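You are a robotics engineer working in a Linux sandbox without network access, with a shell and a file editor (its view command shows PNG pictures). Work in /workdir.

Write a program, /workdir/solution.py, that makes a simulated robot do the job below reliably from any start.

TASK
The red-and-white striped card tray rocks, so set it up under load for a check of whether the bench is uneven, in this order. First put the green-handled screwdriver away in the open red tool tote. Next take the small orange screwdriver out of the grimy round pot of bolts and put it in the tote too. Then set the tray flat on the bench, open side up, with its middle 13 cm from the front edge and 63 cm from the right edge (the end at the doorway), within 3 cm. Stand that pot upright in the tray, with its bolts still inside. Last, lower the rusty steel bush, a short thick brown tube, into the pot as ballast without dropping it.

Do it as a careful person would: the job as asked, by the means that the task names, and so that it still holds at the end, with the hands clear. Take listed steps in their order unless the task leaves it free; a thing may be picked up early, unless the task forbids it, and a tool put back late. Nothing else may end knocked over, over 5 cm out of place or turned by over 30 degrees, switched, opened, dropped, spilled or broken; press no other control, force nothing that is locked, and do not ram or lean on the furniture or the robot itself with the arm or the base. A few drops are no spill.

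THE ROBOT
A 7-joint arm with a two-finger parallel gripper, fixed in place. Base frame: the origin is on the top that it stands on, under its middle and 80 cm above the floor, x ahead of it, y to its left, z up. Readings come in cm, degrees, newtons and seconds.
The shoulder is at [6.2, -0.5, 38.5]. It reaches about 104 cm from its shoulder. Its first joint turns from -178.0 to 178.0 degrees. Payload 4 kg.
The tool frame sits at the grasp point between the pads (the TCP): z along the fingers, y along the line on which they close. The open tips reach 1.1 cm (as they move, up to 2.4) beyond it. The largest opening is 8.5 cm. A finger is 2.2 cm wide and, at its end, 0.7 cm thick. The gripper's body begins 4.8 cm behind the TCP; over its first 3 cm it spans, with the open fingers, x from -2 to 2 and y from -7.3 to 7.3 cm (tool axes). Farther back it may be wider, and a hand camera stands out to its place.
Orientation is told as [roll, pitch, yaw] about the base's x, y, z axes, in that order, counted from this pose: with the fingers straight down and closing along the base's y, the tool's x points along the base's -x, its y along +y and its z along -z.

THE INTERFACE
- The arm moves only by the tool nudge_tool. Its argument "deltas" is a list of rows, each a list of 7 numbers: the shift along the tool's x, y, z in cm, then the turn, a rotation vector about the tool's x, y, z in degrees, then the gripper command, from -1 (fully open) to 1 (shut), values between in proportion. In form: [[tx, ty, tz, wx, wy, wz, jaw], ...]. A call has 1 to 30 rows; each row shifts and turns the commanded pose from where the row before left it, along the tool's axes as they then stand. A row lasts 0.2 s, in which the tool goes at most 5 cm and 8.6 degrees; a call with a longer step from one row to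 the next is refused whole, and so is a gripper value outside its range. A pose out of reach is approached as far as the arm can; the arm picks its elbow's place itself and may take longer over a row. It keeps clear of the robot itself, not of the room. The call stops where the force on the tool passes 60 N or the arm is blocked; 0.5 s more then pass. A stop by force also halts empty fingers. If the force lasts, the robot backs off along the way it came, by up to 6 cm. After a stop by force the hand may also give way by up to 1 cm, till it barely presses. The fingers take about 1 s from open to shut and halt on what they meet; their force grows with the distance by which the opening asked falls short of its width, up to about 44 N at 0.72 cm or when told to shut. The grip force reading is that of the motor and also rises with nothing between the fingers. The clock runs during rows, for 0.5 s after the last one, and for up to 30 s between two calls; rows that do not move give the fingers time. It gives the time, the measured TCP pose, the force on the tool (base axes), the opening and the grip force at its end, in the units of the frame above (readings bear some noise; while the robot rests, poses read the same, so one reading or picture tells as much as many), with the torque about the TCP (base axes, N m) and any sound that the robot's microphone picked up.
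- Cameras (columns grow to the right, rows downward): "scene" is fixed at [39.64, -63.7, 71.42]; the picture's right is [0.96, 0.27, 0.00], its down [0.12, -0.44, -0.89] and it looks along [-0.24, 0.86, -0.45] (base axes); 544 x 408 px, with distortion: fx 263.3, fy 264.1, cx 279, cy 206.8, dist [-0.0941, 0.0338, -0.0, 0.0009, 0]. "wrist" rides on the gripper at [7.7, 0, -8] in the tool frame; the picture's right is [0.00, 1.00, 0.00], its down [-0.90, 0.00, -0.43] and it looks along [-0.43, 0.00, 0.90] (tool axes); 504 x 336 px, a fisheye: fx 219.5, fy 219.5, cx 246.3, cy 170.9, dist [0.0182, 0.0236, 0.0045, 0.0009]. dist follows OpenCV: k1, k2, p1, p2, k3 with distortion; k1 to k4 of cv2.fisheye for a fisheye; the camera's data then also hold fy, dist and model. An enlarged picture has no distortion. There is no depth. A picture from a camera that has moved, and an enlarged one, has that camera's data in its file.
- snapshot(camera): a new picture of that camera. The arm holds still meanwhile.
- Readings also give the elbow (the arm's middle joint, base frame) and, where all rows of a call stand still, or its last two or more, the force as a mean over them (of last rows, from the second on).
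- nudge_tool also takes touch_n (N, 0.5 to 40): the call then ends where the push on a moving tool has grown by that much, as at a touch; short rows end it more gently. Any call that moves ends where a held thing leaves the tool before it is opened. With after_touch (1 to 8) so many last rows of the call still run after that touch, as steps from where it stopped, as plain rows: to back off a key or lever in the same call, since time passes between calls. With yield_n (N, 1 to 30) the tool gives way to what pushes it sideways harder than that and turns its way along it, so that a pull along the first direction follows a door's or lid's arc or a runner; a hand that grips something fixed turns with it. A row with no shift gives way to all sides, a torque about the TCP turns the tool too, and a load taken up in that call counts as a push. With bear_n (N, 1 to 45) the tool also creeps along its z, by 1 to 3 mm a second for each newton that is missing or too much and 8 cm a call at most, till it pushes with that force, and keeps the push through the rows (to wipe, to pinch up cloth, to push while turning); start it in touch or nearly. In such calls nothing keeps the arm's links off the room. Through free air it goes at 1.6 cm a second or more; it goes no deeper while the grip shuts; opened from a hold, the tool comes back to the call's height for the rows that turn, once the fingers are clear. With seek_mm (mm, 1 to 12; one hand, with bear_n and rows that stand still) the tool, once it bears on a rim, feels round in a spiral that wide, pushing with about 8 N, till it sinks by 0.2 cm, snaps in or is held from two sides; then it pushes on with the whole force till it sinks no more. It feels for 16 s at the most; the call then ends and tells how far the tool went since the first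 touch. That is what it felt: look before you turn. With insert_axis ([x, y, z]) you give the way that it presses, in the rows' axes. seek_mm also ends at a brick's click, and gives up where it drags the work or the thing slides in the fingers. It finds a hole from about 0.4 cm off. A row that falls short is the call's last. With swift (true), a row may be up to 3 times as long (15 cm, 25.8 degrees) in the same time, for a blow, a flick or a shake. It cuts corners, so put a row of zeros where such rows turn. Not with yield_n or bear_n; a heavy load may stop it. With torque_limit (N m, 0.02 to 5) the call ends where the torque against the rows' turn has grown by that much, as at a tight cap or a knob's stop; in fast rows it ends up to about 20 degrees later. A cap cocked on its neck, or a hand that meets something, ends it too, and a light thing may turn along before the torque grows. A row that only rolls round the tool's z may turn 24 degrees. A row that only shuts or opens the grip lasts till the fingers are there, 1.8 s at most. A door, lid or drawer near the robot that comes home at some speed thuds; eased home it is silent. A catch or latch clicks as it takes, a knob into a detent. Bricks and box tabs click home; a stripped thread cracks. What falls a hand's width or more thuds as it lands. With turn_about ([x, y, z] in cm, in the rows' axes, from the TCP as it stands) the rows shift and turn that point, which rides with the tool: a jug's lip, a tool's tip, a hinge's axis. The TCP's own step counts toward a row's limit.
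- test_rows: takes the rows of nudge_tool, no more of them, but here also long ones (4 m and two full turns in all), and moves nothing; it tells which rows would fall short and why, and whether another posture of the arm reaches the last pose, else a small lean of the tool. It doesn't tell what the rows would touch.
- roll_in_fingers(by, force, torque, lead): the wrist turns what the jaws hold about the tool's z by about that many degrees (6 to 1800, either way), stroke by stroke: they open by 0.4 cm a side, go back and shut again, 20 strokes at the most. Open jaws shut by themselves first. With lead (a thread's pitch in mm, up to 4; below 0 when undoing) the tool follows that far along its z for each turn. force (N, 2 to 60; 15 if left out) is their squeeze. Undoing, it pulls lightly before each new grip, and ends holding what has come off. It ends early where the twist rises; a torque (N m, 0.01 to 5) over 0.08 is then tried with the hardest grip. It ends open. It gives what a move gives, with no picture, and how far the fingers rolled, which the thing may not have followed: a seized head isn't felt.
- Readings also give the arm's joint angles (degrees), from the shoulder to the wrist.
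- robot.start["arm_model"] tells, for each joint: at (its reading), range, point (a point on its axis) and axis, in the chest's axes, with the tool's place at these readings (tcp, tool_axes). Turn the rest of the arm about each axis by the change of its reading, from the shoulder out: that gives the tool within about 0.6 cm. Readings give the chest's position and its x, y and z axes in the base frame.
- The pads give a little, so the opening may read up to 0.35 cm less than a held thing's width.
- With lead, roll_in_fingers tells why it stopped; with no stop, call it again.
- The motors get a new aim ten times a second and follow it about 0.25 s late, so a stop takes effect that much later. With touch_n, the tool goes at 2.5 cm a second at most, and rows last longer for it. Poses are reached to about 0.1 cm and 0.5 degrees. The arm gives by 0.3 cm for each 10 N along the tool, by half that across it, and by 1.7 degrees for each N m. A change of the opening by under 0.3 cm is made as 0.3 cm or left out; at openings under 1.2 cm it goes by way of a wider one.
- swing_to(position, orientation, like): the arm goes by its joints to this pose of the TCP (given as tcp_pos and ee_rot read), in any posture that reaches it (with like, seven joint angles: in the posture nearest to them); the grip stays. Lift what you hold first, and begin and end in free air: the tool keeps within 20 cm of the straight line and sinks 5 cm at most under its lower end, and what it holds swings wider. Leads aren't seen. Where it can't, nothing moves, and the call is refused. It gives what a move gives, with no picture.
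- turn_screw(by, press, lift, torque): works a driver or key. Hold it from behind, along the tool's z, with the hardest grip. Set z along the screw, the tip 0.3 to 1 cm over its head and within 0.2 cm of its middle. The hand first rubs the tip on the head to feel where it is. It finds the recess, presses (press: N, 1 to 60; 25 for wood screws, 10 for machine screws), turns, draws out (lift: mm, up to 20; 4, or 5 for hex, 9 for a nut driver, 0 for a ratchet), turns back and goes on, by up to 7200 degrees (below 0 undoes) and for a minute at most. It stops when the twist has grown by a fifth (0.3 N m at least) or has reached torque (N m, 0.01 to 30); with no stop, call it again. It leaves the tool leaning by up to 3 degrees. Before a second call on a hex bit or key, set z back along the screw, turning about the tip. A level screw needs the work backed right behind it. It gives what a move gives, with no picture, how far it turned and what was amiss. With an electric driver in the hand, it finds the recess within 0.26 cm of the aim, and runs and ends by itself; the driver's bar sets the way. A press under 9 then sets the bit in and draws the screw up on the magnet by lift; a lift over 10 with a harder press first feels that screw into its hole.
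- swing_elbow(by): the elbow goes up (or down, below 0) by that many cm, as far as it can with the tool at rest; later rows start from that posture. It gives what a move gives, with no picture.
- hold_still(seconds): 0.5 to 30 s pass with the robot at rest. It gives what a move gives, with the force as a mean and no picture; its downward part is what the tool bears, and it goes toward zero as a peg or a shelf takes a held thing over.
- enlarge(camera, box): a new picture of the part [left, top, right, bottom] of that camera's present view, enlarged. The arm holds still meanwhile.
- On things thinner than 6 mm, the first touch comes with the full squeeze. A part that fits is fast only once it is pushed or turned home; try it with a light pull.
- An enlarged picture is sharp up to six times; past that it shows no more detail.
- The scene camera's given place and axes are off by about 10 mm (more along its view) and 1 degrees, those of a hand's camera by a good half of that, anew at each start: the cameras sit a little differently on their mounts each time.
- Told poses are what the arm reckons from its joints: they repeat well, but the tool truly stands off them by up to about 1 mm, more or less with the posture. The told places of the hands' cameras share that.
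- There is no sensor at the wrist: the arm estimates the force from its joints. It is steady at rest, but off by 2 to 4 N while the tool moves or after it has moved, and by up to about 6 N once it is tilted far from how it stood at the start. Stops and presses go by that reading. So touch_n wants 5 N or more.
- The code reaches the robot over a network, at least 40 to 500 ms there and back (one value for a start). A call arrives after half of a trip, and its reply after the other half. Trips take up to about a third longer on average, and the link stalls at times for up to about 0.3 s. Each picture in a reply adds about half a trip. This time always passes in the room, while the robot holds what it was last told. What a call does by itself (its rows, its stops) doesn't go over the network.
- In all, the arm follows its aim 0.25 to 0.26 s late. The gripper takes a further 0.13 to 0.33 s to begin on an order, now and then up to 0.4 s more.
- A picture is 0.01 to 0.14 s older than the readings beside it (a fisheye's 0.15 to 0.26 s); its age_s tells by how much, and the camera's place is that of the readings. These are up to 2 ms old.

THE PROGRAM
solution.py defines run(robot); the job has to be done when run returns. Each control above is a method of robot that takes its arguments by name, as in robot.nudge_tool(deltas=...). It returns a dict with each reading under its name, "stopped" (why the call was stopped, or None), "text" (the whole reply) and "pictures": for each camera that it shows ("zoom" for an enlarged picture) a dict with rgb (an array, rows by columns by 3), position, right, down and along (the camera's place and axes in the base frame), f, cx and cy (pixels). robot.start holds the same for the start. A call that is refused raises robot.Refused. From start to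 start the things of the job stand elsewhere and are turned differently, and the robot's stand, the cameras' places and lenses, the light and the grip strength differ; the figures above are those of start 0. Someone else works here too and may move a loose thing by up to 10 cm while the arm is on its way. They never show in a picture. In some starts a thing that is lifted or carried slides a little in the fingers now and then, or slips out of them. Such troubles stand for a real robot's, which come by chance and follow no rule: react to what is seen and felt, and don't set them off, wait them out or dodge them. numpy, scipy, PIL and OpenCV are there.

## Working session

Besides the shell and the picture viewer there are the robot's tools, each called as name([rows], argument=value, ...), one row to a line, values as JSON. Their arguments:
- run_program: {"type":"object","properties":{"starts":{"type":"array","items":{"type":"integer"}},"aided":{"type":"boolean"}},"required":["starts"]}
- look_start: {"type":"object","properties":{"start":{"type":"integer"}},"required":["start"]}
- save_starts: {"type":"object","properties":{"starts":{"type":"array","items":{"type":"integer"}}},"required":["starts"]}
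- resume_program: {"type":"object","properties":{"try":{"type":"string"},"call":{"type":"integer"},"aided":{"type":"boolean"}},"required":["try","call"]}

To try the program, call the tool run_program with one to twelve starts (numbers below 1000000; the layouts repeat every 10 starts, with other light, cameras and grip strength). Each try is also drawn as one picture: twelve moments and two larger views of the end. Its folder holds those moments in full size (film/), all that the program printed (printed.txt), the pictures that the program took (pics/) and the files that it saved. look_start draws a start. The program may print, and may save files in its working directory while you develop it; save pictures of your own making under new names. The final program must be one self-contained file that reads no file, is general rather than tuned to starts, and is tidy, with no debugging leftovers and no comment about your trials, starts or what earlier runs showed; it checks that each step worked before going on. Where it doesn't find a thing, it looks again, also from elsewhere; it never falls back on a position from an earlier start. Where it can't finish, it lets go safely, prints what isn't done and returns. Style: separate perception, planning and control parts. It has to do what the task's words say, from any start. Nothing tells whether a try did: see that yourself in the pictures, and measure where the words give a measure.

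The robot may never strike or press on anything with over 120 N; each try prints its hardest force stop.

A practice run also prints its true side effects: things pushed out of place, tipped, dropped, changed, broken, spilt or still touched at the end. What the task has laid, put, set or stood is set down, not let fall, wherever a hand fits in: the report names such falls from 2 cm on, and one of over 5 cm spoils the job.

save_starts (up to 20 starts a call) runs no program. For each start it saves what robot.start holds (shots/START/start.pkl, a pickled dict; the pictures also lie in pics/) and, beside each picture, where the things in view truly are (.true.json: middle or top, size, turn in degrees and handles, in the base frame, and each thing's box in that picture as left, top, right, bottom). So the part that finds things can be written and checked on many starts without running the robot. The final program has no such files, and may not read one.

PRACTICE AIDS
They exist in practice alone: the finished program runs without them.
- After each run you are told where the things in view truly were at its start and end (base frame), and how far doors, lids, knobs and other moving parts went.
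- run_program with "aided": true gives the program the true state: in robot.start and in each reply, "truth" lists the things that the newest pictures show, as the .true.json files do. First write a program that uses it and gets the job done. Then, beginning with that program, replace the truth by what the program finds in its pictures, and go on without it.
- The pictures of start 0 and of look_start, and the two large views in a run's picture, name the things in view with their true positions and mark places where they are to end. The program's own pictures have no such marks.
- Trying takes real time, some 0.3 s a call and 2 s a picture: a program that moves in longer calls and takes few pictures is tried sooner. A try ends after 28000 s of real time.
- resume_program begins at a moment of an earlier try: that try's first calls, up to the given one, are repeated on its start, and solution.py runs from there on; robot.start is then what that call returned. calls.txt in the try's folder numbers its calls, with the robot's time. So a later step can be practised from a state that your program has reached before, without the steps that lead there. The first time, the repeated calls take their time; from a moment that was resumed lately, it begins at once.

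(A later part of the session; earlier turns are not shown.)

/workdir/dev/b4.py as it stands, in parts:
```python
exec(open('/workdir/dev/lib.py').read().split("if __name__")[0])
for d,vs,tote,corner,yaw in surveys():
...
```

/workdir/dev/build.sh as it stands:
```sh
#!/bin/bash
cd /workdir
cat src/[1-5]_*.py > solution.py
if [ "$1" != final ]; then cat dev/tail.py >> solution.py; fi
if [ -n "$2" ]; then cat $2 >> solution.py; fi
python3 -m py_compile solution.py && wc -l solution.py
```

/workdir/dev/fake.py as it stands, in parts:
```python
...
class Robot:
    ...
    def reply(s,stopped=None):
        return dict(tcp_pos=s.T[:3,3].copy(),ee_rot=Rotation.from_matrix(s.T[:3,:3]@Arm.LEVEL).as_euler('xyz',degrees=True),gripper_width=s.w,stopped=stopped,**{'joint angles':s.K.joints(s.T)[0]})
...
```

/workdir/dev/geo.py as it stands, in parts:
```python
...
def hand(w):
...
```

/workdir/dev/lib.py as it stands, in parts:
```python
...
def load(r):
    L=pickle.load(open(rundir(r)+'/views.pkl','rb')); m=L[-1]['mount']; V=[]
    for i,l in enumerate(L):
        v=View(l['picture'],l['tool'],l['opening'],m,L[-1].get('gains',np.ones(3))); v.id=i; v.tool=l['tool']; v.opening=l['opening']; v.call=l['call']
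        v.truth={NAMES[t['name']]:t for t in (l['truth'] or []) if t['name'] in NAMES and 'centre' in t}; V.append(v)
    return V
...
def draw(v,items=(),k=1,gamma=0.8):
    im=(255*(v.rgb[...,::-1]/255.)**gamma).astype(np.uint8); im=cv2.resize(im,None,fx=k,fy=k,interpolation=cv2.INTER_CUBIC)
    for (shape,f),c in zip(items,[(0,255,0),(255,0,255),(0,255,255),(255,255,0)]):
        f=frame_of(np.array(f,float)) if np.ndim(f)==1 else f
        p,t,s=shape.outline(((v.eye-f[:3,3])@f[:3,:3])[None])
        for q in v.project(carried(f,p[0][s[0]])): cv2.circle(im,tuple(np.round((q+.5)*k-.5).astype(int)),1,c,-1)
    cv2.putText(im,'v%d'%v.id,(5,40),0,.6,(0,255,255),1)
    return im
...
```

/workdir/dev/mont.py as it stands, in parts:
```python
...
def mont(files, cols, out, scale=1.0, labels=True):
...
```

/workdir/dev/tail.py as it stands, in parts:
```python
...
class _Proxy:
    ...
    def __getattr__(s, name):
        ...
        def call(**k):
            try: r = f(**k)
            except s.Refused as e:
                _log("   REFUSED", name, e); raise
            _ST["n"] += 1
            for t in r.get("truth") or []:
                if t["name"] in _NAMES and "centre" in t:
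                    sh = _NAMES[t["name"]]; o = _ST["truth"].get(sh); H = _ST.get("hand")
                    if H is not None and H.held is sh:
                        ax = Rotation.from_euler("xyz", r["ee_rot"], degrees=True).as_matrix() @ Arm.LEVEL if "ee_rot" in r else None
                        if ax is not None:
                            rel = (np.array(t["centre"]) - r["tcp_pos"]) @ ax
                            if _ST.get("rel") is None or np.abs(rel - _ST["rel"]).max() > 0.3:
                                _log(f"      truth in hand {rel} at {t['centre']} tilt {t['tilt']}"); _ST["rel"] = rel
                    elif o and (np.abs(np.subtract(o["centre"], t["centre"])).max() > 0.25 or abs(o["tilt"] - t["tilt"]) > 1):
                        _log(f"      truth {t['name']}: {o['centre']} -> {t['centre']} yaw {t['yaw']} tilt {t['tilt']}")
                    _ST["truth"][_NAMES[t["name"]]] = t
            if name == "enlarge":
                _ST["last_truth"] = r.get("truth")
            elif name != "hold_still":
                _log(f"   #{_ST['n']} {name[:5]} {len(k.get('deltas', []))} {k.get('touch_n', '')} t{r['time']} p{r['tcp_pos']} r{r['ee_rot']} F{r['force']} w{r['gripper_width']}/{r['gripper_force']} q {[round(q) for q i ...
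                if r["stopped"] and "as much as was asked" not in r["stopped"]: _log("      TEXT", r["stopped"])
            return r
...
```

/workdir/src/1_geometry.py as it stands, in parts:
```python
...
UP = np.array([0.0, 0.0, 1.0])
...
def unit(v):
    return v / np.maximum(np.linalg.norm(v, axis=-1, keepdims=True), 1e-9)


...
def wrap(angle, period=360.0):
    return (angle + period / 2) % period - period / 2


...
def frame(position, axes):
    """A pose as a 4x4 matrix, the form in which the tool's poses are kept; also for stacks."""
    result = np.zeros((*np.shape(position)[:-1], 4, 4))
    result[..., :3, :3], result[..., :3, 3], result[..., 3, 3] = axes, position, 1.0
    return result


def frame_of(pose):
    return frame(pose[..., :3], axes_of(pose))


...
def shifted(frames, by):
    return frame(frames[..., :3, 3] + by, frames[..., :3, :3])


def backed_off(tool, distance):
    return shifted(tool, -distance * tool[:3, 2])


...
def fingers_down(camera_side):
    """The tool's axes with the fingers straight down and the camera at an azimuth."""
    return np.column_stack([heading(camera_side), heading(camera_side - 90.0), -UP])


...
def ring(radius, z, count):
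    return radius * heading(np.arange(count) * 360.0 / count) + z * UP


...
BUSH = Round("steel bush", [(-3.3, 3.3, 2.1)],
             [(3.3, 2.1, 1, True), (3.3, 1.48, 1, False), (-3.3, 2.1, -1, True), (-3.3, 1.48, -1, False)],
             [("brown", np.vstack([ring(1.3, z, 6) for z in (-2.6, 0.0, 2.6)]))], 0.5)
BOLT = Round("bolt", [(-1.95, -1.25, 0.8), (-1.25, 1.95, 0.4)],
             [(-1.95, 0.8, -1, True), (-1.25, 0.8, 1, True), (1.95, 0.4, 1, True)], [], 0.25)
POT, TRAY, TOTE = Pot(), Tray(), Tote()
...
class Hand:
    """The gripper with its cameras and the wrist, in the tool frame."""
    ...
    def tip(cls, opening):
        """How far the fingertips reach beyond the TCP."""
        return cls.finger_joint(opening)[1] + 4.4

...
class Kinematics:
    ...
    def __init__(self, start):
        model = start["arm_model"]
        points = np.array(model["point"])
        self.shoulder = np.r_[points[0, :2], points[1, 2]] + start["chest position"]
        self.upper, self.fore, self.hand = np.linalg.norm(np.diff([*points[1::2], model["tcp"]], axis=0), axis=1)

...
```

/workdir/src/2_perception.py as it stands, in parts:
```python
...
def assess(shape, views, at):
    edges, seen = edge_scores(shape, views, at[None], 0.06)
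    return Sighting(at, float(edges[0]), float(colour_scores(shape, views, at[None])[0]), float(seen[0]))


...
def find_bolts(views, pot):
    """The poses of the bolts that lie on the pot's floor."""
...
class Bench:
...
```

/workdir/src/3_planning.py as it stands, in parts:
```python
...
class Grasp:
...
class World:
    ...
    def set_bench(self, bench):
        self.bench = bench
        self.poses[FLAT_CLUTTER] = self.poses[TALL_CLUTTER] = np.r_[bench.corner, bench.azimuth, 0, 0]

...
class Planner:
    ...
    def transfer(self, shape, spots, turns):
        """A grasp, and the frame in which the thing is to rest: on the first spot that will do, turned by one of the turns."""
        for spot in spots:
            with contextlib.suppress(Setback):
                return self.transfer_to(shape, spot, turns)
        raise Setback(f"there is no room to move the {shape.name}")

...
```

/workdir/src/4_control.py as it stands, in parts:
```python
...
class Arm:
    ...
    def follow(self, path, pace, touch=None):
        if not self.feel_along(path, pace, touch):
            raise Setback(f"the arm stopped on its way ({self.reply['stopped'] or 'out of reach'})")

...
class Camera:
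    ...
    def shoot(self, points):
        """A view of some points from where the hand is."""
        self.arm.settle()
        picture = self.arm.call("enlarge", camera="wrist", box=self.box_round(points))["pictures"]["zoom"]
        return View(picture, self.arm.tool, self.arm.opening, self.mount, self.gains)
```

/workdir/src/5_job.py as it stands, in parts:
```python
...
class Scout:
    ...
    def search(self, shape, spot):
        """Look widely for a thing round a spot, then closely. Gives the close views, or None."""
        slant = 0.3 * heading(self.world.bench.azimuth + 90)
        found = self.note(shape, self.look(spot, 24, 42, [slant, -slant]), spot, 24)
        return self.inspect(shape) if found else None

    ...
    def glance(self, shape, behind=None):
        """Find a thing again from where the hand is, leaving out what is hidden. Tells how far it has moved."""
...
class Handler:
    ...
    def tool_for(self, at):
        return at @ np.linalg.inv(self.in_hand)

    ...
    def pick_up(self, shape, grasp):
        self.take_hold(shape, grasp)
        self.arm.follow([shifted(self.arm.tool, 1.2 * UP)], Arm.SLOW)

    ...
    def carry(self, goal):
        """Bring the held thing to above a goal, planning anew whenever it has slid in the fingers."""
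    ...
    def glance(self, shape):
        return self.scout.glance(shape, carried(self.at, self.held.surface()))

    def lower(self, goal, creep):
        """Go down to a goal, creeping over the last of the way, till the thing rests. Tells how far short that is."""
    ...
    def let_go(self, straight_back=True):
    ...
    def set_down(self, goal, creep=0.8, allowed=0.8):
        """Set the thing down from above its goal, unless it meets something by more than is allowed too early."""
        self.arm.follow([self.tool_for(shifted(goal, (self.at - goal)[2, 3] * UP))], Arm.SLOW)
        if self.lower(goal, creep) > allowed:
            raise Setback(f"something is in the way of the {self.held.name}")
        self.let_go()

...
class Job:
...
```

```bash
cd /workdir && cat dev/lib.py; python3 - <<'E'
import pickle
L=pickle.load(open('runs/014_start308/views.pkl','rb'))
for t in L[48]['truth']:
    if 'bolt' in t['name'] or 'bush' in t['name']: print(t)
E
python3 dev/lib.py 014_start308 2 48 49 54 55; ls dev
```

```text
import sys,pickle,time,glob,os
os.chdir('/workdir')
exec(''.join(open(f).read() for f in sorted(glob.glob('src/[1-3]_*.py'))))
sys.path.insert(0,'dev'); from mont import mont
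np.set_printoptions(suppress=True,precision=2,linewidth=200)
NAMES={"green screwdriver": GREEN, "small orange screwdriver": ORANGE, "striped card tray": TRAY, "grimy bolt pot": POT, "rusty steel bush": BUSH, "open red tool tote": TOTE}
def rundir(r): return r if os.path.isdir(r) else sorted(glob.glob(f'runs/{r}*'))[-1]
def load(r):
    L=pickle.load(open(rundir(r)+'/views.pkl','rb')); m=L[-1]['mount']; V=[]
    for i,l in enumerate(L):
        v=View(l['picture'],l['tool'],l['opening'],m,L[-1].get('gains',np.ones(3))); v.id=i; v.tool=l['tool']; v.opening=l['opening']; v.call=l['call']
        v.truth={NAMES[t['name']]:t for t in (l['truth'] or []) if t['name'] in NAMES and 'centre' in t}; V.append(v)
    return V
def centre(shape,pose): return to_base(pose,(0,0,{GREEN:5.45,ORANGE:2.6,TRAY:1.05,POT:3.3,BUSH:0,TOTE:9}[shape]))
def draw(v,items=(),k=1,gamma=0.8):
    im=(255*(v.rgb[...,::-1]/255.)**gamma).astype(np.uint8); im=cv2.resize(im,None,fx=k,fy=k,interpolation=cv2.INTER_CUBIC)
    for (shape,f),c in zip(items,[(0,255,0),(255,0,255),(0,255,255),(255,255,0)]):
        f=frame_of(np.array(f,float)) if np.ndim(f)==1 else f
        p,t,s=shape.outline(((v.eye-f[:3,3])@f[:3,:3])[None])
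        for q in v.project(carried(f,p[0][s[0]])): cv2.circle(im,tuple(np.round((q+.5)*k-.5).astype(int)),1,c,-1)
    cv2.putText(im,'v%d'%v.id,(5,40),0,.6,(0,255,255),1)
    return im
def show(s): return None if s is None else f"{s.pose} e{s.edges:.2f} c{s.colour:.2f} s{s.seen:.2f}"
import re
def surveys():
    for d in sorted(glob.glob('runs/*')):
        if not os.path.exists(d+'/views.pkl') or not os.path.exists(d+'/log.txt'): continue
        ls=[l for l in open(d+'/log.txt') if l.startswith(' find_tote') and re.search(r'v\[(\d+, ){5,}',l)]
        if not ls: continue
        V=load(d)
        for l in ls[:2]:
            ids=eval(re.search(r'v(\[.*?\])',l).group(1)); pose=np.array(re.search(r'\] \[(.*?)\]',l).group(1).split(),float)
            vs=[V[i] for i in ids]
            n=int(d.split('start')[1]); yaw=45 if azimuth_of(pose)>22 else 0
            yield d,vs,pose,turn(UP,yaw)@(105 if n%10==8 else 110,-12,0),yaw
if __name__=='__main__':
    V=load(sys.argv[1]); ids=[int(a) for a in sys.argv[3:]] or range(len(V))
    mont([draw(V[i]) for i in ids],min(len(ids),int(sys.argv[2])),'view/a.png',min(1,3.6/int(sys.argv[2])),False)
{'name': 'grimy bolt pot', 'centre': [42.6, 1.4, 3.7], 'size': [10.2, 10.2, 6.6], 'yaw': 0.0, 'tilt': 0, 'foot_top_z': [0.4, 7.0]}
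{'name': 'rusty steel bush', 'centre': [52.8, 7.8, 3.3], 'size': [4.2, 4.2, 6.6], 'yaw': 4.0, 'tilt': 0, 'foot_top_z': [0.0, 6.6]}
{'name': 'dark bolt', 'centre': [41.6, -0.4, 1.5], 'size': [3.9, 1.7, 1.5], 'yaw': 0.0, 'tilt': 0, 'foot_top_z': [0.8, 2.3]}
{'name': 'dark bolt', 'centre': [41.1, 1.4, 1.5], 'size': [3.9, 1.7, 1.5], 'yaw': 3.0, 'tilt': 0, 'foot_top_z': [0.8, 2.3]}
{'name': 'dark bolt', 'centre': [42.8, 3.1, 1.5], 'size': [3.9, 1.7, 1.5], 'yaw': -4.0, 'tilt': 0, 'foot_top_z': [0.8, 2.3]}
b1.py
b2.py
b3.py
b4.py
b5.py
b6.py
base.py
bolts.py
brief.sh
build.sh
cal.py
ed.py
fake.py
geo.py
geo2.py
geo3.py
geo4.py
lg.sh
lib.py
m1.py
m2.py
m3.py
mont.py
old
t1.py
t2.py
t3.py
t4.py
t5.py
t6.py
tail.py
```

View /workdir/view/a.png

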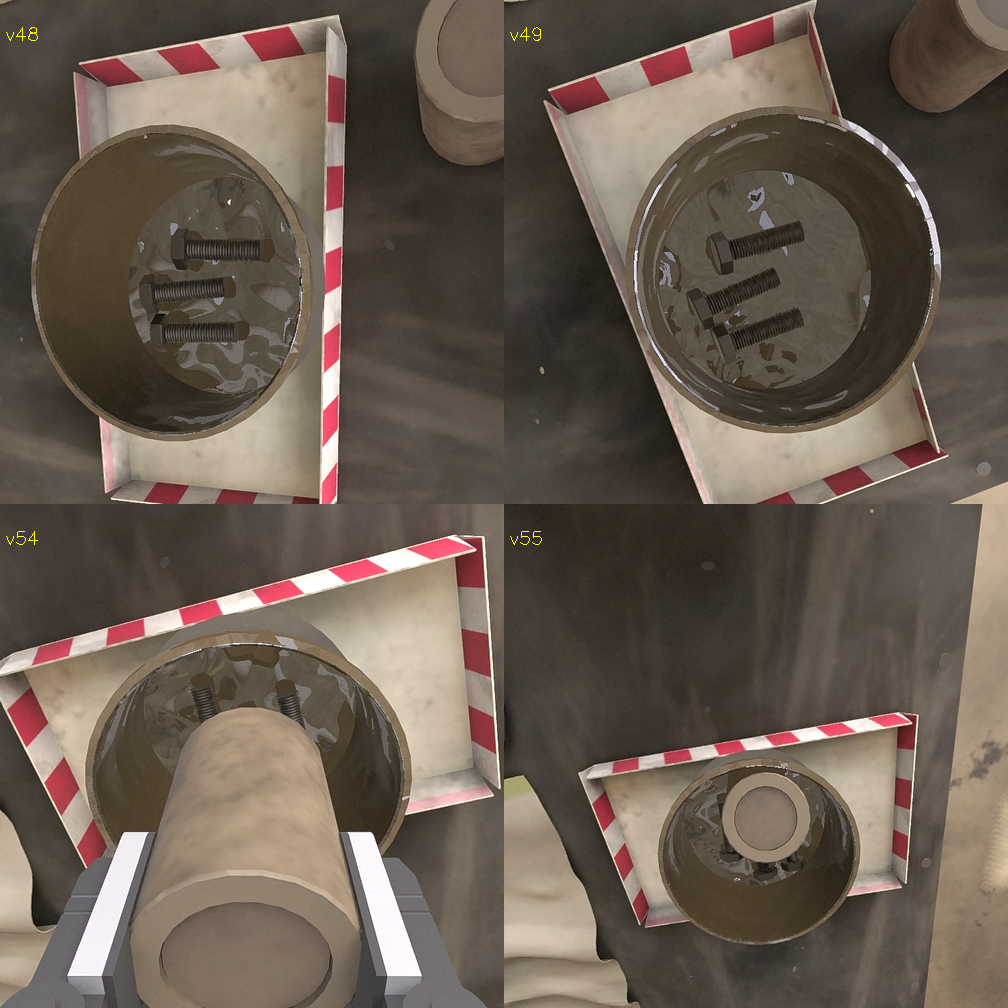

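```bash
cd /workdir && cat > dev/b7.py <<'E'
exec(open('/workdir/dev/lib.py').read().split("if __name__")[0])
ims=[]
for d in sorted(glob.glob('runs/01[34]*')):
    log=open(d+'/log.txt').read()
    m=re.search(r'LOWER_BUSH.*?find_pot pot of bolts v(\[.*?\]) \[(.*?)\]',log,re.S)
    ids=eval(m.group(1)); pot=np.array(m.group(2).split(),float)
    V=load(d); vs=[V[i] for i in ids]
    L=pickle.load(open(d+'/views.pkl','rb'))
    T=[t for i in ids for t in L[i]['truth'] if t['name']=='dark bolt']
    t0=time.time(); B=find_bolts(vs,pot)
    out=[]
    for b in B:
        t=min(T,key=lambda t:np.linalg.norm(np.subtract(t['centre'],b[:3])))
        out.append(f"{(b[:2]-t['centre'][:2])} {wrap(b[3]-t['yaw']):.0f} e{assess(BOLT,vs,frame_of(b)).edges:.2f}")
    print(d[5:],len(B),' | '.join(out),f'{time.time()-t0:.1f}s')
    if len(ims)<4 and d[-1] in '08':
        ims.append(draw(vs[0],[(BOLT,b) for b in B],k=2)[250:750,250:750])
mont(ims,2,'view/a.png',1,False)
E
python3 dev/b7.py; grep -h "truth rusty steel bush" runs/00[5-9]*/log.txt runs/01[01]*/log.txt | tail -40
```

```text
      truth rusty steel bush: [43.6, -3.7, 3.3] -> [50.3, 0.6, 3.3] yaw 141.0 tilt 0
      truth rusty steel bush: [50.3, 0.6, 3.3] -> [50.3, 0.6, 4.5] yaw 142.0 tilt 0
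      truth rusty steel bush: [50.3, 0.6, 4.5] -> [53.9, 3.8, 4.5] yaw 143.0 tilt 0
      truth rusty steel bush: [53.9, 3.8, 4.5] -> [58.1, 7.7, 4.5] yaw 142.0 tilt 1
      truth rusty steel bush: [58.1, 7.6, 4.6] -> [58.2, 7.6, 4.1] yaw 142.0 tilt 0
      truth rusty steel bush: [58.2, 7.6, 4.1] -> [58.1, 7.6, 3.3] yaw 143.0 tilt 0
      truth rusty steel bush: [32.0, 33.8, 3.3] -> [31.9, 33.9, 4.5] yaw 157.0 tilt 0
      truth rusty steel bush: [31.9, 33.9, 4.6] -> [33.8, 40.2, 4.5] yaw 157.0 tilt 0
      truth rusty steel bush: [33.8, 40.2, 4.5] -> [35.5, 46.3, 4.5] yaw 157.0 tilt 0
      truth rusty steel bush: [35.5, 46.3, 4.5] -> [35.4, 46.3, 4.1] yaw 157.0 tilt 1
      truth rusty steel bush: [35.4, 46.3, 4.1] -> [35.5, 46.3, 3.3] yaw 157.0 tilt 0
      truth rusty steel bush: [32.0, 33.5, 5.2] -> [32.2, 33.7, 5.1] yaw 157.0 tilt 6
      truth rusty steel bush: [32.3, 33.3, 5.6] -> [32.5, 33.6, 5.1] yaw 82.0 tilt 14
      truth rusty steel bush: [32.5, 33.6, 5.1] -> [33.5, 34.0, 4.6] yaw 84.0 tilt 30
      truth rusty steel bush: [42.7, 1.7, 5.5] -> [42.4, 0.0, 4.7] yaw 40.0 tilt 32
      truth rusty steel bush: [32.2, 33.5, 5.5] -> [32.6, 33.7, 5.1] yaw -131.0 tilt 14
      truth rusty steel bush: [32.6, 33.7, 5.1] -> [32.6, 35.2, 4.6] yaw -131.0 tilt 30
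      truth rusty steel bush: [43.6, -3.7, 3.3] -> [47.4, 0.3, 3.3] yaw 142.0 tilt 0
      truth rusty steel bush: [48.8, 0.6, 5.1] -> [49.2, 0.2, 4.5] yaw 144.0 tilt 18
      truth rusty steel bush: [48.4, 1.2, 5.0] -> [48.9, 0.9, 4.9] yaw 120.0 tilt 14
      truth rusty steel bush: [44.1, 1.4, 5.0] -> [44.7, 1.2, 4.9] yaw 34.0 tilt 11
      truth rusty steel bush: [48.7, 0.4, 5.1] -> [49.0, 0.3, 4.6] yaw -48.0 tilt 17Traceback (most recent call last):
  File "/workdir/dev/b7.py", line 14, in <module>
    out.append(f"{(b[:2]-t['centre'][:2])} {wrap(b[3]-t['yaw']):.0f} e{assess(BOLT,vs,frame_of(b)).edges:.2f}")
                                                                       ~~~~~~^^^^^^^^^^^^^^^^^^^^^
  File "<string>", line 648, in assess
  File "<string>", line 635, in colour_scores
ZeroDivisionError: division by zero
```

View /workdir/view/a.png

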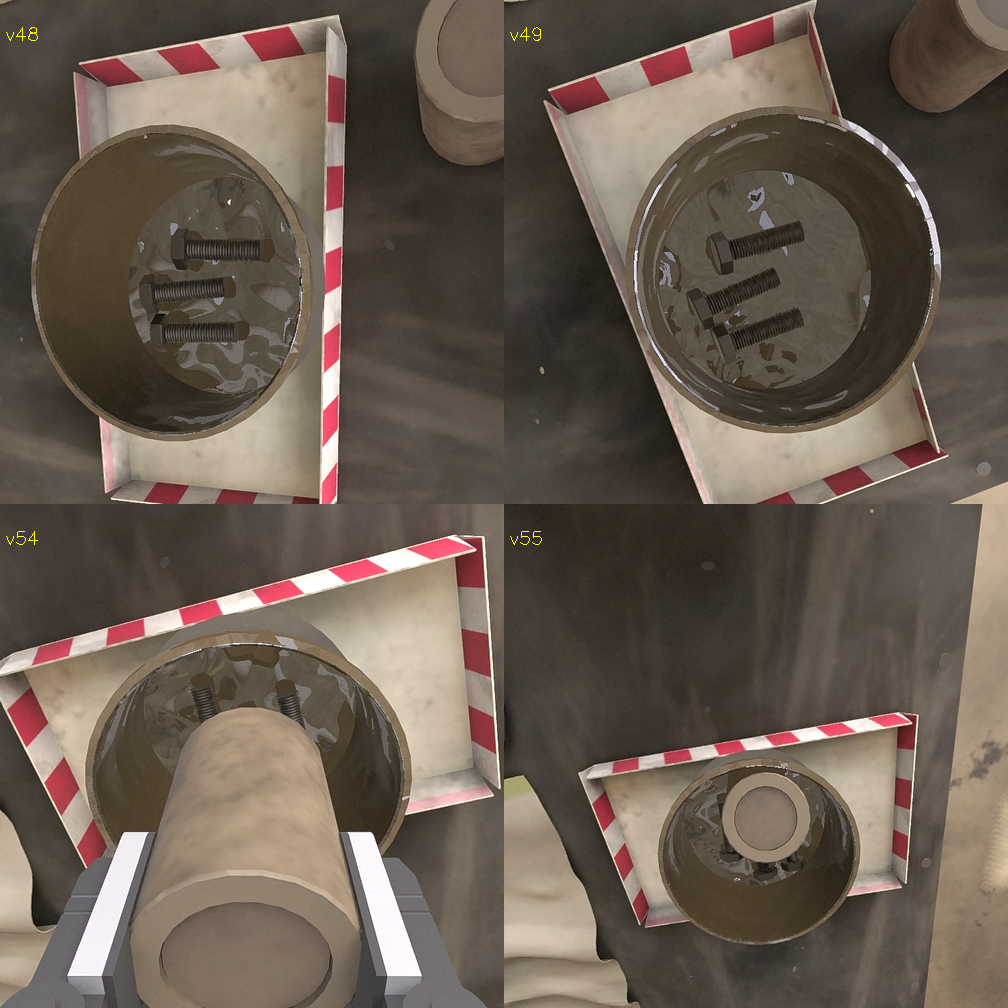

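```bash
cd /workdir && sed -i 's/e{assess(BOLT,vs,frame_of(b)).edges:.2f}/e{edge_scores(BOLT,vs,frame_of(b)[None],0.1)[0][0]:.2f}/' dev/b7.py && python3 dev/b7.py
```

```text
013_start121 3 [-0.05 -0.07] 0 e0.47 | [0.05 0.13] 1 e0.46 | [-0.05  0.13] 5 e0.42 1.0s
013_start14 3 [-0.11 -0.19] -2 e0.49 | [-0.11 -0.19] -1 e0.43 | [-0.11 -0.29] 3 e0.39 0.9s
013_start15 3 [ 0.07 -0.25] -4 e0.44 | [ 0.27 -0.15] 2 e0.43 | [ 0.17 -0.25] -3 e0.38 1.0s
013_start23 3 [ 0.05 -0.09] 1 e0.47 | [0.05 0.01] 2 e0.43 | [-0.05  0.01] -2 e0.38 0.9s
013_start241 3 [-0.2   0.05] -3 e0.46 | [-0.1   0.05] -2 e0.46 | [-0.1   0.05] 2 e0.45 0.9s
013_start25 3 [0.18 0.1 ] 1 e0.46 | [0.28 0.1 ] -2 e0.43 | [0.88 0.3 ] 178 e0.39 0.9s
013_start32 3 [-0.05 -0.04] -2 e0.52 | [-0.15 -0.04] 3 e0.43 | [-0.15 -0.14] -1 e0.42 0.9s
013_start7 3 [-0.08 -0.17] -3 e0.51 | [-0.18 -0.17] -2 e0.44 | [-0.08 -0.27] 2 e0.41 0.9s
014_start300 3 [-0.01  0.05] -2 e0.51 | [0.09 0.15] -1 e0.44 | [-0.11 -0.05] 3 e0.41 0.9s
014_start301 3 [ 0.03 -0.08] -1 e0.50 | [ 0.03 -0.18] 2 e0.49 | [ 0.03 -0.08] 3 e0.47 0.9s
014_start302 3 [-0.13 -0.09] -2 e0.48 | [-0.13 -0.19] -1 e0.44 | [-0.13 -0.19] 3 e0.37 0.9s
014_start303 3 [ 0.03 -0.19] 2 e0.48 | [ 0.03 -0.09] -5 e0.43 | [0.03 0.01] -1 e0.41 0.9s
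014_start304 3 [-0.11  0.21] -2 e0.48 | [-0.01  0.31] -1 e0.45 | [0.09 0.31] 3 e0.37 0.9s
014_start305 3 [ 0.08 -0.16] 2 e0.43 | [-0.42 -0.06] 3 e0.42 | [ 0.08 -0.06] -1 e0.41 0.9s
014_start306 3 [0.09 0.09] 1 e0.47 | [0.09 0.09] 0 e0.45 | [0.09 0.09] -3 e0.41 0.9s
014_start307 3 [-0.13  0.17] -2 e0.55 | [-0.13  0.27] 3 e0.45 | [-0.13  0.07] -1 e0.44 0.9s
014_start308 3 [-0.03 -0.01] 0 e0.47 | [-0.03 -0.11] 4 e0.46 | [ 0.07 -0.01] -3 e0.44 0.9s
014_start309 3 [ 0.19 -0.16] 2 e0.44 | [ 0.19 -0.16] -3 e0.42 | [ 0.09 -0.26] -4 e0.42 0.9s
```

View /workdir/view/a.png

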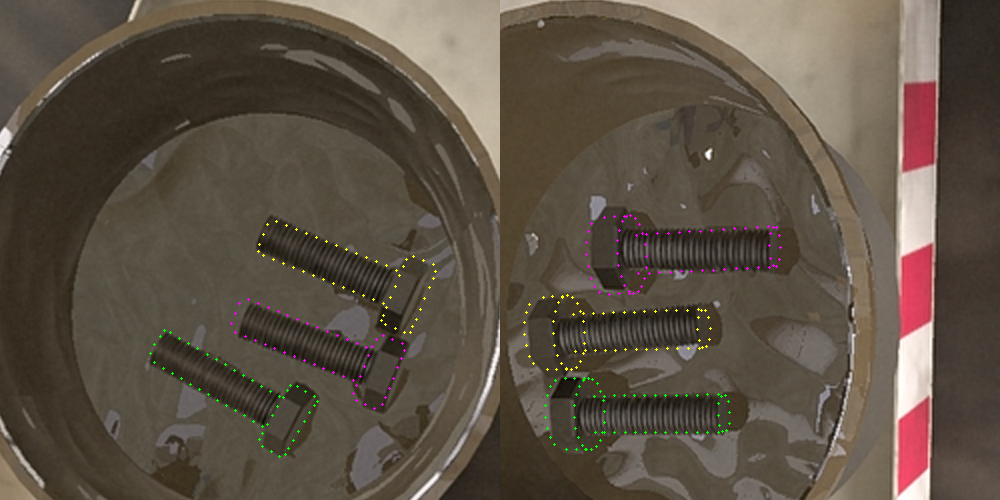

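```bash
cd /workdir && cp -r src dev/old/src_c && grep -n "bench\|gains" runs/014_start308/log.txt | head; grep -n -A6 "LOWER_BUSH" runs/014_start308/log.txt | cut -c1-200; sed -n 283,296p runs/014_start308/calls.txt | cut -c1-200; python3 - <<'E'
import pickle
L=pickle.load(open('runs/014_start308/views.pkl','rb'))
print(L[-1]['mount'].round(4).tolist(), L[-1]['gains'].round(3).tolist(), [ (i,L[i]['call']) for i in range(45,57)])
E
```

```text
12: bench (Bench(corner=array([104.81, -11.88,   0.  ]), azimuth=np.float64(0.0027466683171551848)), 0.7299981448342593)
13: gains [1.06 1.04 1.06]
280:LOWER_BUSH ()
281-LOCATE (pot of bolts)
282-   #277 nudge 2  t526.4 p[48.65, -4.46, 17.96] r[-20.5, 10.5, -95.8] F[-1.7, -2.6, -0.4] w8.53/0.0 q [47, -1, 85, -7, 70, 101]  
283-   #280 nudge 8  t530.5 p[38.47, -3.93, 18.65] r[6.8, 13.8, -108.1] F[0.6, -0.2, 0.2] w8.53/0.1 q [23, -14, 134, -27, 18, 115]  
284- find_pot pot of bolts v[48, 49] [42.57  1.39  0.47  0.    0.    0.  ] e0.87 c1.00 s1.00 ERR [-0.03 -0.01  0.07] tyaw 0.0 ttilt 0/0 0.6s
285- transfer (steel bush) -> (Grasp([52.74  7.78  6.05] z[ 0.  0. -1.] x[ 0.97 -0.26  0.  ] c0.0), F([43.92  1.03  4.17] z[0. 0. 1.])) 0.9s
286-TAKE_HOLD (steel bush, Grasp([52.74  7.78  6.05] z[ 0.  0. -1.] x[ 0.97 -0.26  0.  ] c0.0))
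283 539.0 s nudge_tool
284 540.5 s swing_elbow
285 542.3 s nudge_tool
286 545.1 s nudge_tool
287 546.4 s hold_still
288 546.6 s enlarge
289 549.8 s nudge_tool
290 552.0 s nudge_tool
291 553.4 s nudge_tool
292 554.7 s hold_still
293 556.0 s hold_still
294 556.3 s enlarge
295 557.6 s nudge_tool
296 558.6 s nudge_tool
[0.1566, -0.4835, 1.4985, 0.4352, 0.0701, -0.0245] [1.055, 1.04, 1.06] [(45, 260), (46, 273), (47, 276), (48, 279), (49, 282), (50, 288), (51, 294), (52, 300), (53, 305), (54, 307), (55, 319), (56, 323)]
```

```bash
cd /workdir && python3 - <<'E'
import glob,re
for f in sorted(glob.glob('runs/*/log.txt')):
    cur=None; seq=[]
    def flush():
        if len(seq)>1: print(f[5:-8],cur,' '.join(seq)[:260])
    for l in open(f):
        m=re.match(r'TAKE_HOLD \(([^,]*)',l)
        if m: flush(); cur=m.group(1); seq=[]
        m=re.match(r' +truth in hand (\[.*?\])',l)
        if m and (not seq or seq[-1]!=m.group(1)): seq.append(m.group(1))
    flush()
E
grep -l "slipped" runs/*/log.txt; ls runs | wc -l
```

```text
42
```

```bash
cd /workdir && grep -c "truth in hand" runs/01[234]*/log.txt | head -40; grep -h "in_hand (" runs/01[234]*/log.txt | awk '{print $2,$3}' | sort | uniq -c; python3 - <<'E'
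import glob,re,numpy as np
for f in sorted(glob.glob('runs/01*/log.txt')):
    cur=None; seq=[]
    def flush():
        if len(seq)>1:
            a=np.array(seq); d=np.abs(a-a[0]).max(0)
            if d[:3].max()>0.25 or d[3:].max()>0.04: print(f[5:-8],cur,d.round(2))
    for l in open(f):
        m=re.match(r'TAKE_HOLD \(([^,]*)',l)
        if m: flush(); cur=m.group(1); seq=[]
        m=re.match(r' in_hand .* -> F\(\[(.*?)\] z\[(.*?)\]',l)
        if m: seq.append([float(x) for x in (m.group(1)+' '+m.group(2)).split()])
    flush()
E
```

```text
runs/013_start121/log.txt:5
runs/013_start14/log.txt:6
runs/013_start15/log.txt:6
runs/013_start23/log.txt:6
runs/013_start241/log.txt:5
runs/013_start25/log.txt:6
runs/013_start32/log.txt:5
runs/013_start7/log.txt:6
runs/014_start300/log.txt:6
runs/014_start301/log.txt:5
runs/014_start302/log.txt:5
runs/014_start303/log.txt:6
runs/014_start304/log.txt:6
runs/014_start305/log.txt:6
runs/014_start306/log.txt:5
runs/014_start307/log.txt:6
runs/014_start308/log.txt:6
runs/014_start309/log.txt:5
     36 (card tray)
     51 (pot of
     77 (steel bush)
```

```bash
cd /workdir && cat > dev/exp_bush.py <<'E'


def _truth(robot_call):
    return robot_call.get("truth")
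def run(robot):
    global bush_grasps
    def bush_grasps(pose):
        width = 2 * BUSH.radius
        for side in np.arange(0.0, 360.0, 15.0):
            tips = frame_of(pose) @ frame(1.7 * UP, fingers_down(side))
            yield Grasp(backed_off(tips, Hand.tip(width)), width, width + 2.2, 0.0)
    try:
        job = Job(_Proxy(robot)); w, sc, hand = job.world, job.scout, job.hand
        sc.camera.mount = np.array([0.1566, -0.4835, 1.4985, 0.4352, 0.0701, -0.0245]); sc.camera.gains = np.array([1.055, 1.04, 1.06])
        w.set_bench(Bench(np.array([104.81, -11.88, 0]), 0.0))
        w.poses[TRAY] = np.array([42.44, 1.11, 0, 89.5, 0, 0]); w.poses[POT] = np.array([42.57, 1.39, 0.47, 0, 0, 0]); w.poses[BUSH] = np.array([52.74, 7.78, 3.31, 0, 0, 0])
        def report(tag):
            sc.camera.shoot(w.poses[POT][:3] + ring(8, 0, 12))
            T = _ST["last_truth"]; p = np.array([t for t in T if t["name"] == "grimy bolt pot"][0]["centre"])
            print(tag, [(t["name"][:5], (np.array(t["centre"]) - p).round(1).tolist(), t["yaw"], t["tilt"]) for t in T if t["name"] in ("dark bolt", "rusty steel bush")])
            return T
        for dx, dy in SPOTS:
            grasp, goal = job.planner.transfer(BUSH, [w.poses[POT][:3] + (dx, dy, 1.85)], job.TURNS)
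            hand.pick_up(BUSH, grasp); hand.carry(goal); report("above")
            hand.set_down(goal, creep=1.0, allowed=3.5)
            T = report(f"placed {dx} {dy}")
            b = [t for t in T if t["name"] == "rusty steel bush"][0]
            if b["tilt"] > 9: break
            w.poses[BUSH] = np.r_[b["centre"], 0, 0, 0]
    except Exception:
        print(_tb.format_exc()[-900:])
    finally:
        _pk.dump(_VIEWS, open("views.pkl", "wb"))
SPOTS = [(-2.3, 0.0), (-2.1, -0.1), (-2.3, 0.3), (-2.3, -0.3), (-1.9, 0.0)]
E
dev/build.sh dev dev/exp_bush.py
```

```text
1962 solution.py
```

resume_program(try="014_start308", call=282, aided=true)

```text
start 308: the program ran to its end; ended at 532 s after 0 calls; force stops 0; side effects: none; picture: runs/015_start308/film.png
truly, at the start (base frame, cm): green screwdriver middle [30.5, 8.9, 2.5], turned 90.0 degrees; open red tool tote middle [83.0, 1.0, 9.0], turned 0.0 degrees; small orange screwdriver middle [54.1, -5.0, 3.1], turned 15.0 degrees; striped card tray middle [30.5, -1.1, 1.1], turned 90.0 degrees; bench front strip top [42.0, 1.0, 0.0], turned 0.0 degrees; grimy bolt pot middle [54.0, -5.0, 3.3], turned 0.0 degrees; striped card tray top [30.5, -1.1, 0.2], turned 90.0 degrees; rusty steel bush middle [48.5, 3.7, 3.3], turned 3.0 degrees; dark bolt middle [52.5, -5.0, 1.2], turned 4.0 degrees; dark bolt middle [54.1, -3.3, 1.2], turned -3.0 degrees; dark bolt middle [52.9, -6.8, 1.2], turned 0.0 degrees; black knurled idle screw middle [63.0, 25.7, 11.2], turned -102.0 degrees
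truly, at the end (base frame, cm): green screwdriver middle [81.4, 0.7, 1.5], turned 53.0 degrees; open red tool tote middle [83.0, 1.0, 9.0], turned 0.0 degrees; small orange screwdriver middle [82.3, 2.6, 1.9], turned 26.0 degrees; striped card tray middle [42.4, 1.1, 1.1], turned 90.0 degrees; bench front strip top [42.0, 1.0, 0.0], turned 0.0 degrees; grimy bolt pot middle [42.6, 1.4, 3.7], turned 0.0 degrees; striped card tray top [42.4, 1.1, 0.2], turned 90.0 degrees; rusty steel bush middle [52.8, 7.8, 3.3], turned 4.0 degrees; dark bolt middle [41.6, -0.4, 1.5], turned 0.0 degrees; dark bolt middle [41.1, 1.4, 1.5], turned 3.0 degrees; dark bolt middle [42.8, 3.1, 1.5], turned -4.0 degrees; thread tape spool middle [59.0, 19.5, 1.3], turned 10.0 degrees; black knurled idle screw middle [63.0, 25.7, 11.2], turned -102.0 degrees; floral cloth middle [27.2, 31.8, 0.4], its own corners [[6.6, 13.4, 0.1], [48.0, 14.9, 0.1], [48.0, 49.3, 0.1], [5.6, 47.7, 0.1]], 84% lying open; teal solenoid coil middle [70.2, 19.5, 2.5], turned -35.0 degrees; black-lidded gas reducer middle [61.7, 33.3, 5.8], turned -102.0 degrees
Traceback (most recent call last):
  File "solution.py", line 1941, in run
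    job = Job(_Proxy(robot)); w, sc, hand = job.world, job.scout, job.hand
  File "solution.py", line 1673, in __init__
    self.scout = Scout(Arm(robot), self.planner)
                 ~~~~~^^^^^^^^^^^^^^^^^^^^^^^^^^
  File "solution.py", line 1382, in __init__
    self.arm, self.planner, self.world, self.camera = arm, planner, planner.world, Camera(arm)
                                                                                   ~~~~~~^^^^^
  File "solution.py", line 1352, in __init__
    lens = arm.reply["pictures"]["wrist"]
           ~~~~~~~~~~~~~~~~~~~~~^^^^^^^^^
KeyError: 'wrist'
```

```bash
cd /workdir && python3 - <<'E'
s=open('dev/exp_bush.py').read()
s=s.replace("        job = Job(_Proxy(robot));","        robot.start['pictures'] = robot.snapshot(camera='wrist')['pictures']\n        if 'arm_model' not in robot.start: robot.start.update(_MODEL)\n        job = Job(_Proxy(robot));")
import pickle
st=pickle.load(open('shots/8/start.pkl','rb'))
s+="\n_MODEL = "+repr({'arm_model':st['arm_model'],'chest position':st['chest position']})+"\n"
open('dev/exp_bush.py','w').write(s)
E
dev/build.sh dev dev/exp_bush.py
```

```text
1966 solution.py
```

resume_program(try="014_start308", call=282, aided=true)

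```text
start 308: the program ran to its end; ended at 637 s after 64 calls; force stops 0; side effects: none; picture: runs/016_start308/film.png
truly, at the start (base frame, cm): green screwdriver middle [30.5, 8.9, 2.5], turned 90.0 degrees; open red tool tote middle [83.0, 1.0, 9.0], turned 0.0 degrees; small orange screwdriver middle [54.1, -5.0, 3.1], turned 15.0 degrees; striped card tray middle [30.5, -1.1, 1.1], turned 90.0 degrees; bench front strip top [42.0, 1.0, 0.0], turned 0.0 degrees; grimy bolt pot middle [54.0, -5.0, 3.3], turned 0.0 degrees; striped card tray top [30.5, -1.1, 0.2], turned 90.0 degrees; rusty steel bush middle [48.5, 3.7, 3.3], turned 3.0 degrees; dark bolt middle [52.5, -5.0, 1.2], turned 4.0 degrees; dark bolt middle [54.1, -3.3, 1.2], turned -3.0 degrees; dark bolt middle [52.9, -6.8, 1.2], turned 0.0 degrees; black knurled idle screw middle [63.0, 25.7, 11.2], turned -102.0 degrees
truly, at the end (base frame, cm): green screwdriver middle [81.4, 0.7, 1.5], turned 53.0 degrees; open red tool tote middle [83.0, 1.0, 9.0], turned 0.0 degrees; small orange screwdriver middle [82.3, 2.6, 1.9], turned 26.0 degrees; striped card tray middle [42.4, 1.1, 1.0], turned 90.0 degrees; grimy bolt pot middle [42.4, 1.3, 3.7], turned 0.0 degrees; rusty steel bush middle [42.8, 0.3, 5.3], turned 9.0 degrees; dark bolt middle [40.9, 1.6, 1.6], turned 3.0 degrees; dark bolt middle [41.4, -0.5, 1.5], turned 0.0 degrees; dark bolt middle [42.6, 3.1, 1.5], turned -4.0 degrees; thread tape spool middle [59.0, 19.5, 1.3], turned 10.0 degrees; black knurled idle screw middle [63.0, 25.7, 11.2], turned -102.0 degrees; floral cloth middle [27.2, 31.8, 0.4], its own corners [[6.6, 13.4, 0.1], [48.0, 14.9, 0.1], [48.0, 49.3, 0.1], [5.6, 47.7, 0.1]], 84%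 lying open; teal solenoid coil middle [70.2, 19.5, 2.5], turned -35.0 degrees; black-lidded gas reducer middle [61.7, 33.3, 5.8], turned -102.0 degrees
above [('rusty', [-2.1, 0.0, 8.1], 4.0, 0), ('dark ', [-1.5, 0.0, -2.2], 3.0, 0), ('dark ', [-1.0, -1.8, -2.2], 0.0, 0), ('dark ', [0.2, 1.7, -2.2], -4.0, 0)]
placed -2.3 0.0 [('rusty', [-2.6, 0.1, 1.8], 3.0, 4), ('dark ', [-1.4, 0.0, -2.2], 3.0, 0), ('dark ', [-1.0, -1.8, -2.1], -1.0, 5), ('dark ', [0.2, 1.7, -2.0], -4.0, 5)]
above [('rusty', [-1.8, -0.1, 8.0], 3.0, 2), ('dark ', [-1.5, 0.0, -2.2], 4.0, 0), ('dark ', [-1.0, -1.8, -2.2], 0.0, 0), ('dark ', [0.2, 1.7, -2.2], -4.0, 0)]
placed -2.1 -0.1 [('rusty', [0.4, -1.0, 1.6], 9.0, 38), ('dark ', [-1.5, 0.3, -2.1], 3.0, 19), ('dark ', [-1.0, -1.8, -2.2], 0.0, 1), ('dark ', [0.2, 1.8, -2.2], -4.0, 1)]
```

```bash
cd /workdir && python3 - <<'E'
s=open('dev/exp_bush.py').read()
s=s.replace('''hand.carry(goal); report("above")
            hand.set_down(goal, creep=1.0, allowed=3.5)''','''hand.carry(goal)
            hand.glance(POT)
            inner = frame(goal[:3, 3] * (0, 0, 1) + (w.poses[POT][:3] + 2.2 * unit(np.array((dx, dy, 0)))) * (1, 1, 0), goal[:3, :3])
            goal[:2, 3] = w.poses[POT][:2] + (dx, dy)
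            hand.arm.follow([hand.tool_for(shifted(inner, (hand.at - inner)[2, 3] * UP))], Arm.SLOW)
            hand.arm.follow([hand.tool_for(shifted(inner, 0.7 * UP)), hand.tool_for(shifted(goal, 0.7 * UP))], Arm.SLOW, touch=10)
            print("short", hand.lower(goal, 1.0).round(2), hand.arm.reply["force"]); report("  down")
            hand.let_go()''')
s=s.replace('''[w.poses[POT][:3] + (dx, dy, 1.85)]''','''[w.poses[POT][:3] + (-2.2, dy, 1.95)]''')
s=s.replace("SPOTS = [(-2.3, 0.0), (-2.1, -0.1), (-2.3, 0.3), (-2.3, -0.3), (-1.9, 0.0)]","SPOTS = [(-2.7, 0.0), (-2.5, 0.0), (-2.6, 0.4), (-2.6, -0.4), (-2.85, 0.0), (-2.5, 0.8), (-2.3, 0)]")
s=s.replace('''(t["name"][:5], (np.array(t["centre"]) - p).round(1).tolist(), t["yaw"], t["tilt"])''','''(*(np.array(t["centre"]) - p).round(1).tolist(), t["tilt"])''').replace("print(tag, [","print(tag, p, [")
open('dev/exp_bush.py','w').write(s)
E
dev/build.sh dev dev/exp_bush.py; grep -v "^   #" runs/016_start308/log.txt | cut -c1-170 | tail -30
```

```text
1972 solution.py
TAKE_HOLD (steel bush, Grasp([52.74  7.78  7.25] z[ 0.  0. -1.] x[1. 0. 0.] c0.0))
 find_again steel bush v[0] [52.73  7.76  3.31  0.    0.    0.  ] e0.90 c0.78 s1.00 ERR [-0.07 -0.04  0.01] tyaw 4.0 ttilt 0/0 0.2s
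 glance (steel bush) -> 0.02 0.2s
      truth in hand [0.17 0.06 3.89] at [52.8, 7.7, 4.5] tilt 0
CARRY (F([40.27  1.39  5.62] z[0. 0. 1.]))
 find_in_hand steel bush v[1] [52.66  7.72  7.    0.2   0.45  0.64] e0.75 c0.98 s0.80 ERR [-0.14  0.02  0.  ] tyaw 4.0 ttilt 0/1 0.2s
 in_hand (steel bush) -> F([ 0.09 -0.02  3.89] z[ 0.    0.01 -1.  ]) 0.2s
 find_in_hand steel bush v[2] [51.06  6.83 11.68 -0.    0.2   0.59] e0.87 c0.93 s0.80 ERR [-0.14  0.03 -0.02] tyaw 4.0 ttilt 1/1 0.2s
 in_hand (steel bush) -> F([0.07 0.01 3.88] z[-0.    0.01 -1.  ]) 0.2s
 find_in_hand steel bush v[3] [40.39  1.44 11.74 -0.   -0.    0.24] e0.85 c0.86 s0.80 ERR [-0.11  0.04 -0.06] tyaw 4.0 ttilt 0/0 0.2s
 in_hand (steel bush) -> F([ 0.07 -0.    3.89] z[-0.    0.01 -1.  ]) 0.2s
SET_DOWN (F([40.27  1.39  5.62] z[0. 0. 1.]))
 lower (F([40.27  1.39  5.62] z[0. 0. 1.])) -> -0.03 0.0s
LET_GO ()
      truth rusty steel bush: [40.3, 1.4, 5.6] -> [40.0, 1.5, 5.5] yaw 3.0 tilt 4
 transfer (steel bush) -> (Grasp([40.    1.5   9.44] z[ 0.  0. -1.] x[0. 1. 0.] c0.0), F([40.47  1.29  5.62] z[0. 0. 1.])) 0.5s
TAKE_HOLD (steel bush, Grasp([40.    1.5   9.44] z[ 0.  0. -1.] x[0. 1. 0.] c0.0))
 find_again steel bush v[6] [39.82  1.5   5.5   0.    0.    0.  ] e0.65 c0.85 s1.00 ERR [-0.18  0.    0.  ] tyaw 3.0 ttilt 4/0 0.2s
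 glance (steel bush) -> 0.18 0.2s
      truth grimy bolt pot: [42.6, 1.4, 3.7] -> [42.3, 1.4, 3.7] yaw 0.0 tilt 0
CARRY (F([40.47  1.29  5.62] z[0. 0. 1.]))
 find_in_hand steel bush v[7] [39.76  1.53 11.69  0.14 -1.26 -1.56] e0.80 c0.60 s0.83 ERR [-0.04 -0.07 -0.01] tyaw 3.0 ttilt 2/2 0.3s
 in_hand (steel bush) -> F([-0.04 -0.01  4.03] z[ 0.03 -0.03 -1.  ]) 0.3s
 find_in_hand steel bush v[8] [40.44  1.24 11.67  0.15 -1.66 -2.06] e0.76 c0.61 s0.83 ERR [-0.06 -0.06 -0.03] tyaw 3.0 ttilt 2/3 0.2s
 in_hand (steel bush) -> F([-0.05 -0.01  4.03] z[ 0.03 -0.03 -1.  ]) 0.2s
SET_DOWN (F([40.47  1.29  5.62] z[0. 0. 1.]))
 lower (F([40.47  1.29  5.62] z[0. 0. 1.])) -> -0.02 0.0s
LET_GO ()
      truth rusty steel bush: [40.5, 1.3, 5.6] -> [40.8, 1.2, 5.6] yaw 4.0 tilt 5
      truth rusty steel bush: [40.8, 1.2, 5.6] -> [42.8, 0.3, 5.3] yaw 9.0 tilt 38
```

resume_program(try="014_start308", call=282, aided=true)

```text
start 308: the program ran to its end; ended at 824 s after 188 calls; force stops 0; side effects: none; picture: runs/017_start308/film.png
truly, at the start (base frame, cm): green screwdriver middle [30.5, 8.9, 2.5], turned 90.0 degrees; open red tool tote middle [83.0, 1.0, 9.0], turned 0.0 degrees; small orange screwdriver middle [54.1, -5.0, 3.1], turned 15.0 degrees; striped card tray middle [30.5, -1.1, 1.1], turned 90.0 degrees; bench front strip top [42.0, 1.0, 0.0], turned 0.0 degrees; grimy bolt pot middle [54.0, -5.0, 3.3], turned 0.0 degrees; striped card tray top [30.5, -1.1, 0.2], turned 90.0 degrees; rusty steel bush middle [48.5, 3.7, 3.3], turned 3.0 degrees; dark bolt middle [52.5, -5.0, 1.2], turned 4.0 degrees; dark bolt middle [54.1, -3.3, 1.2], turned -3.0 degrees; dark bolt middle [52.9, -6.8, 1.2], turned 0.0 degrees; black knurled idle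 screw middle [63.0, 25.7, 11.2], turned -102.0 degrees
truly, at the end (base frame, cm): green screwdriver middle [81.4, 0.7, 1.5], turned 53.0 degrees; open red tool tote middle [83.0, 1.0, 9.0], turned 0.0 degrees; small orange screwdriver middle [82.3, 2.6, 1.9], turned 26.0 degrees; striped card tray middle [40.1, 1.1, 1.0], turned 90.0 degrees; bench front strip top [42.0, 1.0, 0.0], turned 0.0 degrees; grimy bolt pot middle [39.9, 1.4, 3.7], turned 2.0 degrees; rusty steel bush middle [38.2, 1.6, 4.6], turned -10.0 degrees; dark bolt middle [40.1, 2.5, 1.5], turned -7.0 degrees; dark bolt middle [39.4, -0.5, 1.5], turned 4.0 degrees; dark bolt middle [41.3, 3.8, 1.5], turned -7.0 degrees; thread tape spool middle [59.0, 19.5, 1.3], turned 10.0 degrees; black knurled idle screw middle [63.0, 25.7, 11.2], turned -102.0 degrees; floral cloth middle [27.2, 31.8, 0.4], its own corners [[6.6, 13.4, 0.1], [48.0, 14.9, 0.1], [48.0, 49.3, 0.1], [5.6, 47.7, 0.1]], 84% lying open; black-lidded gas reducer middle [61.7, 33.3, 5.8], turned -102.0 degrees; teal solenoid coil middle [70.2, 19.5, 2.5], turned -35.0 degrees
short -0.13 [0.7, -0.4, -1.6]
  down [42.4  1.3  3.7] [(-2.5, 0.0, 1.9, 0), (-1.5, 0.0, -2.2, 0), (-1.1, -1.8, -2.1, 2), (0.1, 1.7, -2.1, 1)]
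placed -2.7 0.0 [42.4  1.3  3.7] [(-2.7, 0.1, 1.8, 3), (-1.5, 0.0, -2.2, 0), (-1.1, -1.8, -2.0, 5), (0.1, 1.8, -2.1, 5)]
short -0.14 [1.2, -1.1, -2.5]
  down [42.1  1.3  3.7] [(-2.5, 0.1, 1.9, 0), (-1.5, 0.1, -2.2, 0), (-1.0, -1.7, -2.1, 3), (0.2, 1.8, -2.1, 3)]
placed -2.5 0.0 [42.1  1.4  3.7] [(-2.6, 0.1, 1.8, 3), (-1.5, 0.0, -2.2, 0), (-1.0, -1.8, -2.1, 4), (0.2, 1.7, -2.1, 5)]
short -0.15 [-1.3, -1.1, -1.3]
  down [41.6  1.4  3.7] [(-2.4, 0.4, 1.9, 0), (-1.5, 0.0, -2.2, 0), (-1.0, -1.8, -2.1, 4), (0.3, 1.7, -2.1, 4)]
placed -2.6 0.4 [41.6  1.4  3.7] [(-2.6, 0.4, 1.8, 3), (-1.5, 0.0, -2.2, 0), (-1.0, -1.8, -2.1, 5), (0.3, 1.7, -2.0, 5)]
short -0.14 [0.8, 0.0, -1.3]
  down [41.1  1.4  3.7] [(-2.4, -0.3, 1.9, 0), (-1.5, 0.0, -2.2, 0), (-0.8, -1.8, -2.1, 4), (0.4, 1.7, -2.1, 2)]
placed -2.6 -0.4 [41.1  1.4  3.7] [(-2.5, -0.2, 1.8, 3), (-1.5, 0.0, -2.2, 0), (-0.8, -1.8, -2.1, 5), (0.4, 1.7, -2.1, 4)]
short -0.17 [1.2, -0.5, -4.4]
  down [40.3  1.3  3.7] [(-2.5, 0.1, 1.9, 0), (-1.5, 0.0, -2.2, 0), (-0.6, -1.8, -2.1, 3), (0.4, 1.7, -2.1, 3)]
placed -2.85 0.0 [40.3  1.3  3.7] [(-2.7, 0.1, 1.8, 3), (-1.5, 0.0, -2.2, 0), (-0.6, -1.8, -2.1, 4), (0.3, 1.7, -2.1, 5)]
short -0.17 [-1.1, -1.5, -2.8]
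  down [39.9  1.4  3.7] [(-2.4, 0.6, 1.9, 1), (-1.5, 0.0, -2.2, 0), (0.5, 1.8, -2.1, 4), (-0.5, -1.8, -2.2, 0)]
placed -2.5 0.8 [39.9  1.4  3.7] [(-1.7, 0.2, 0.9, 26), (0.2, 1.1, -2.2, 1), (-0.5, -1.9, -2.2, 1), (1.4, 2.4, -2.2, 0)]
```

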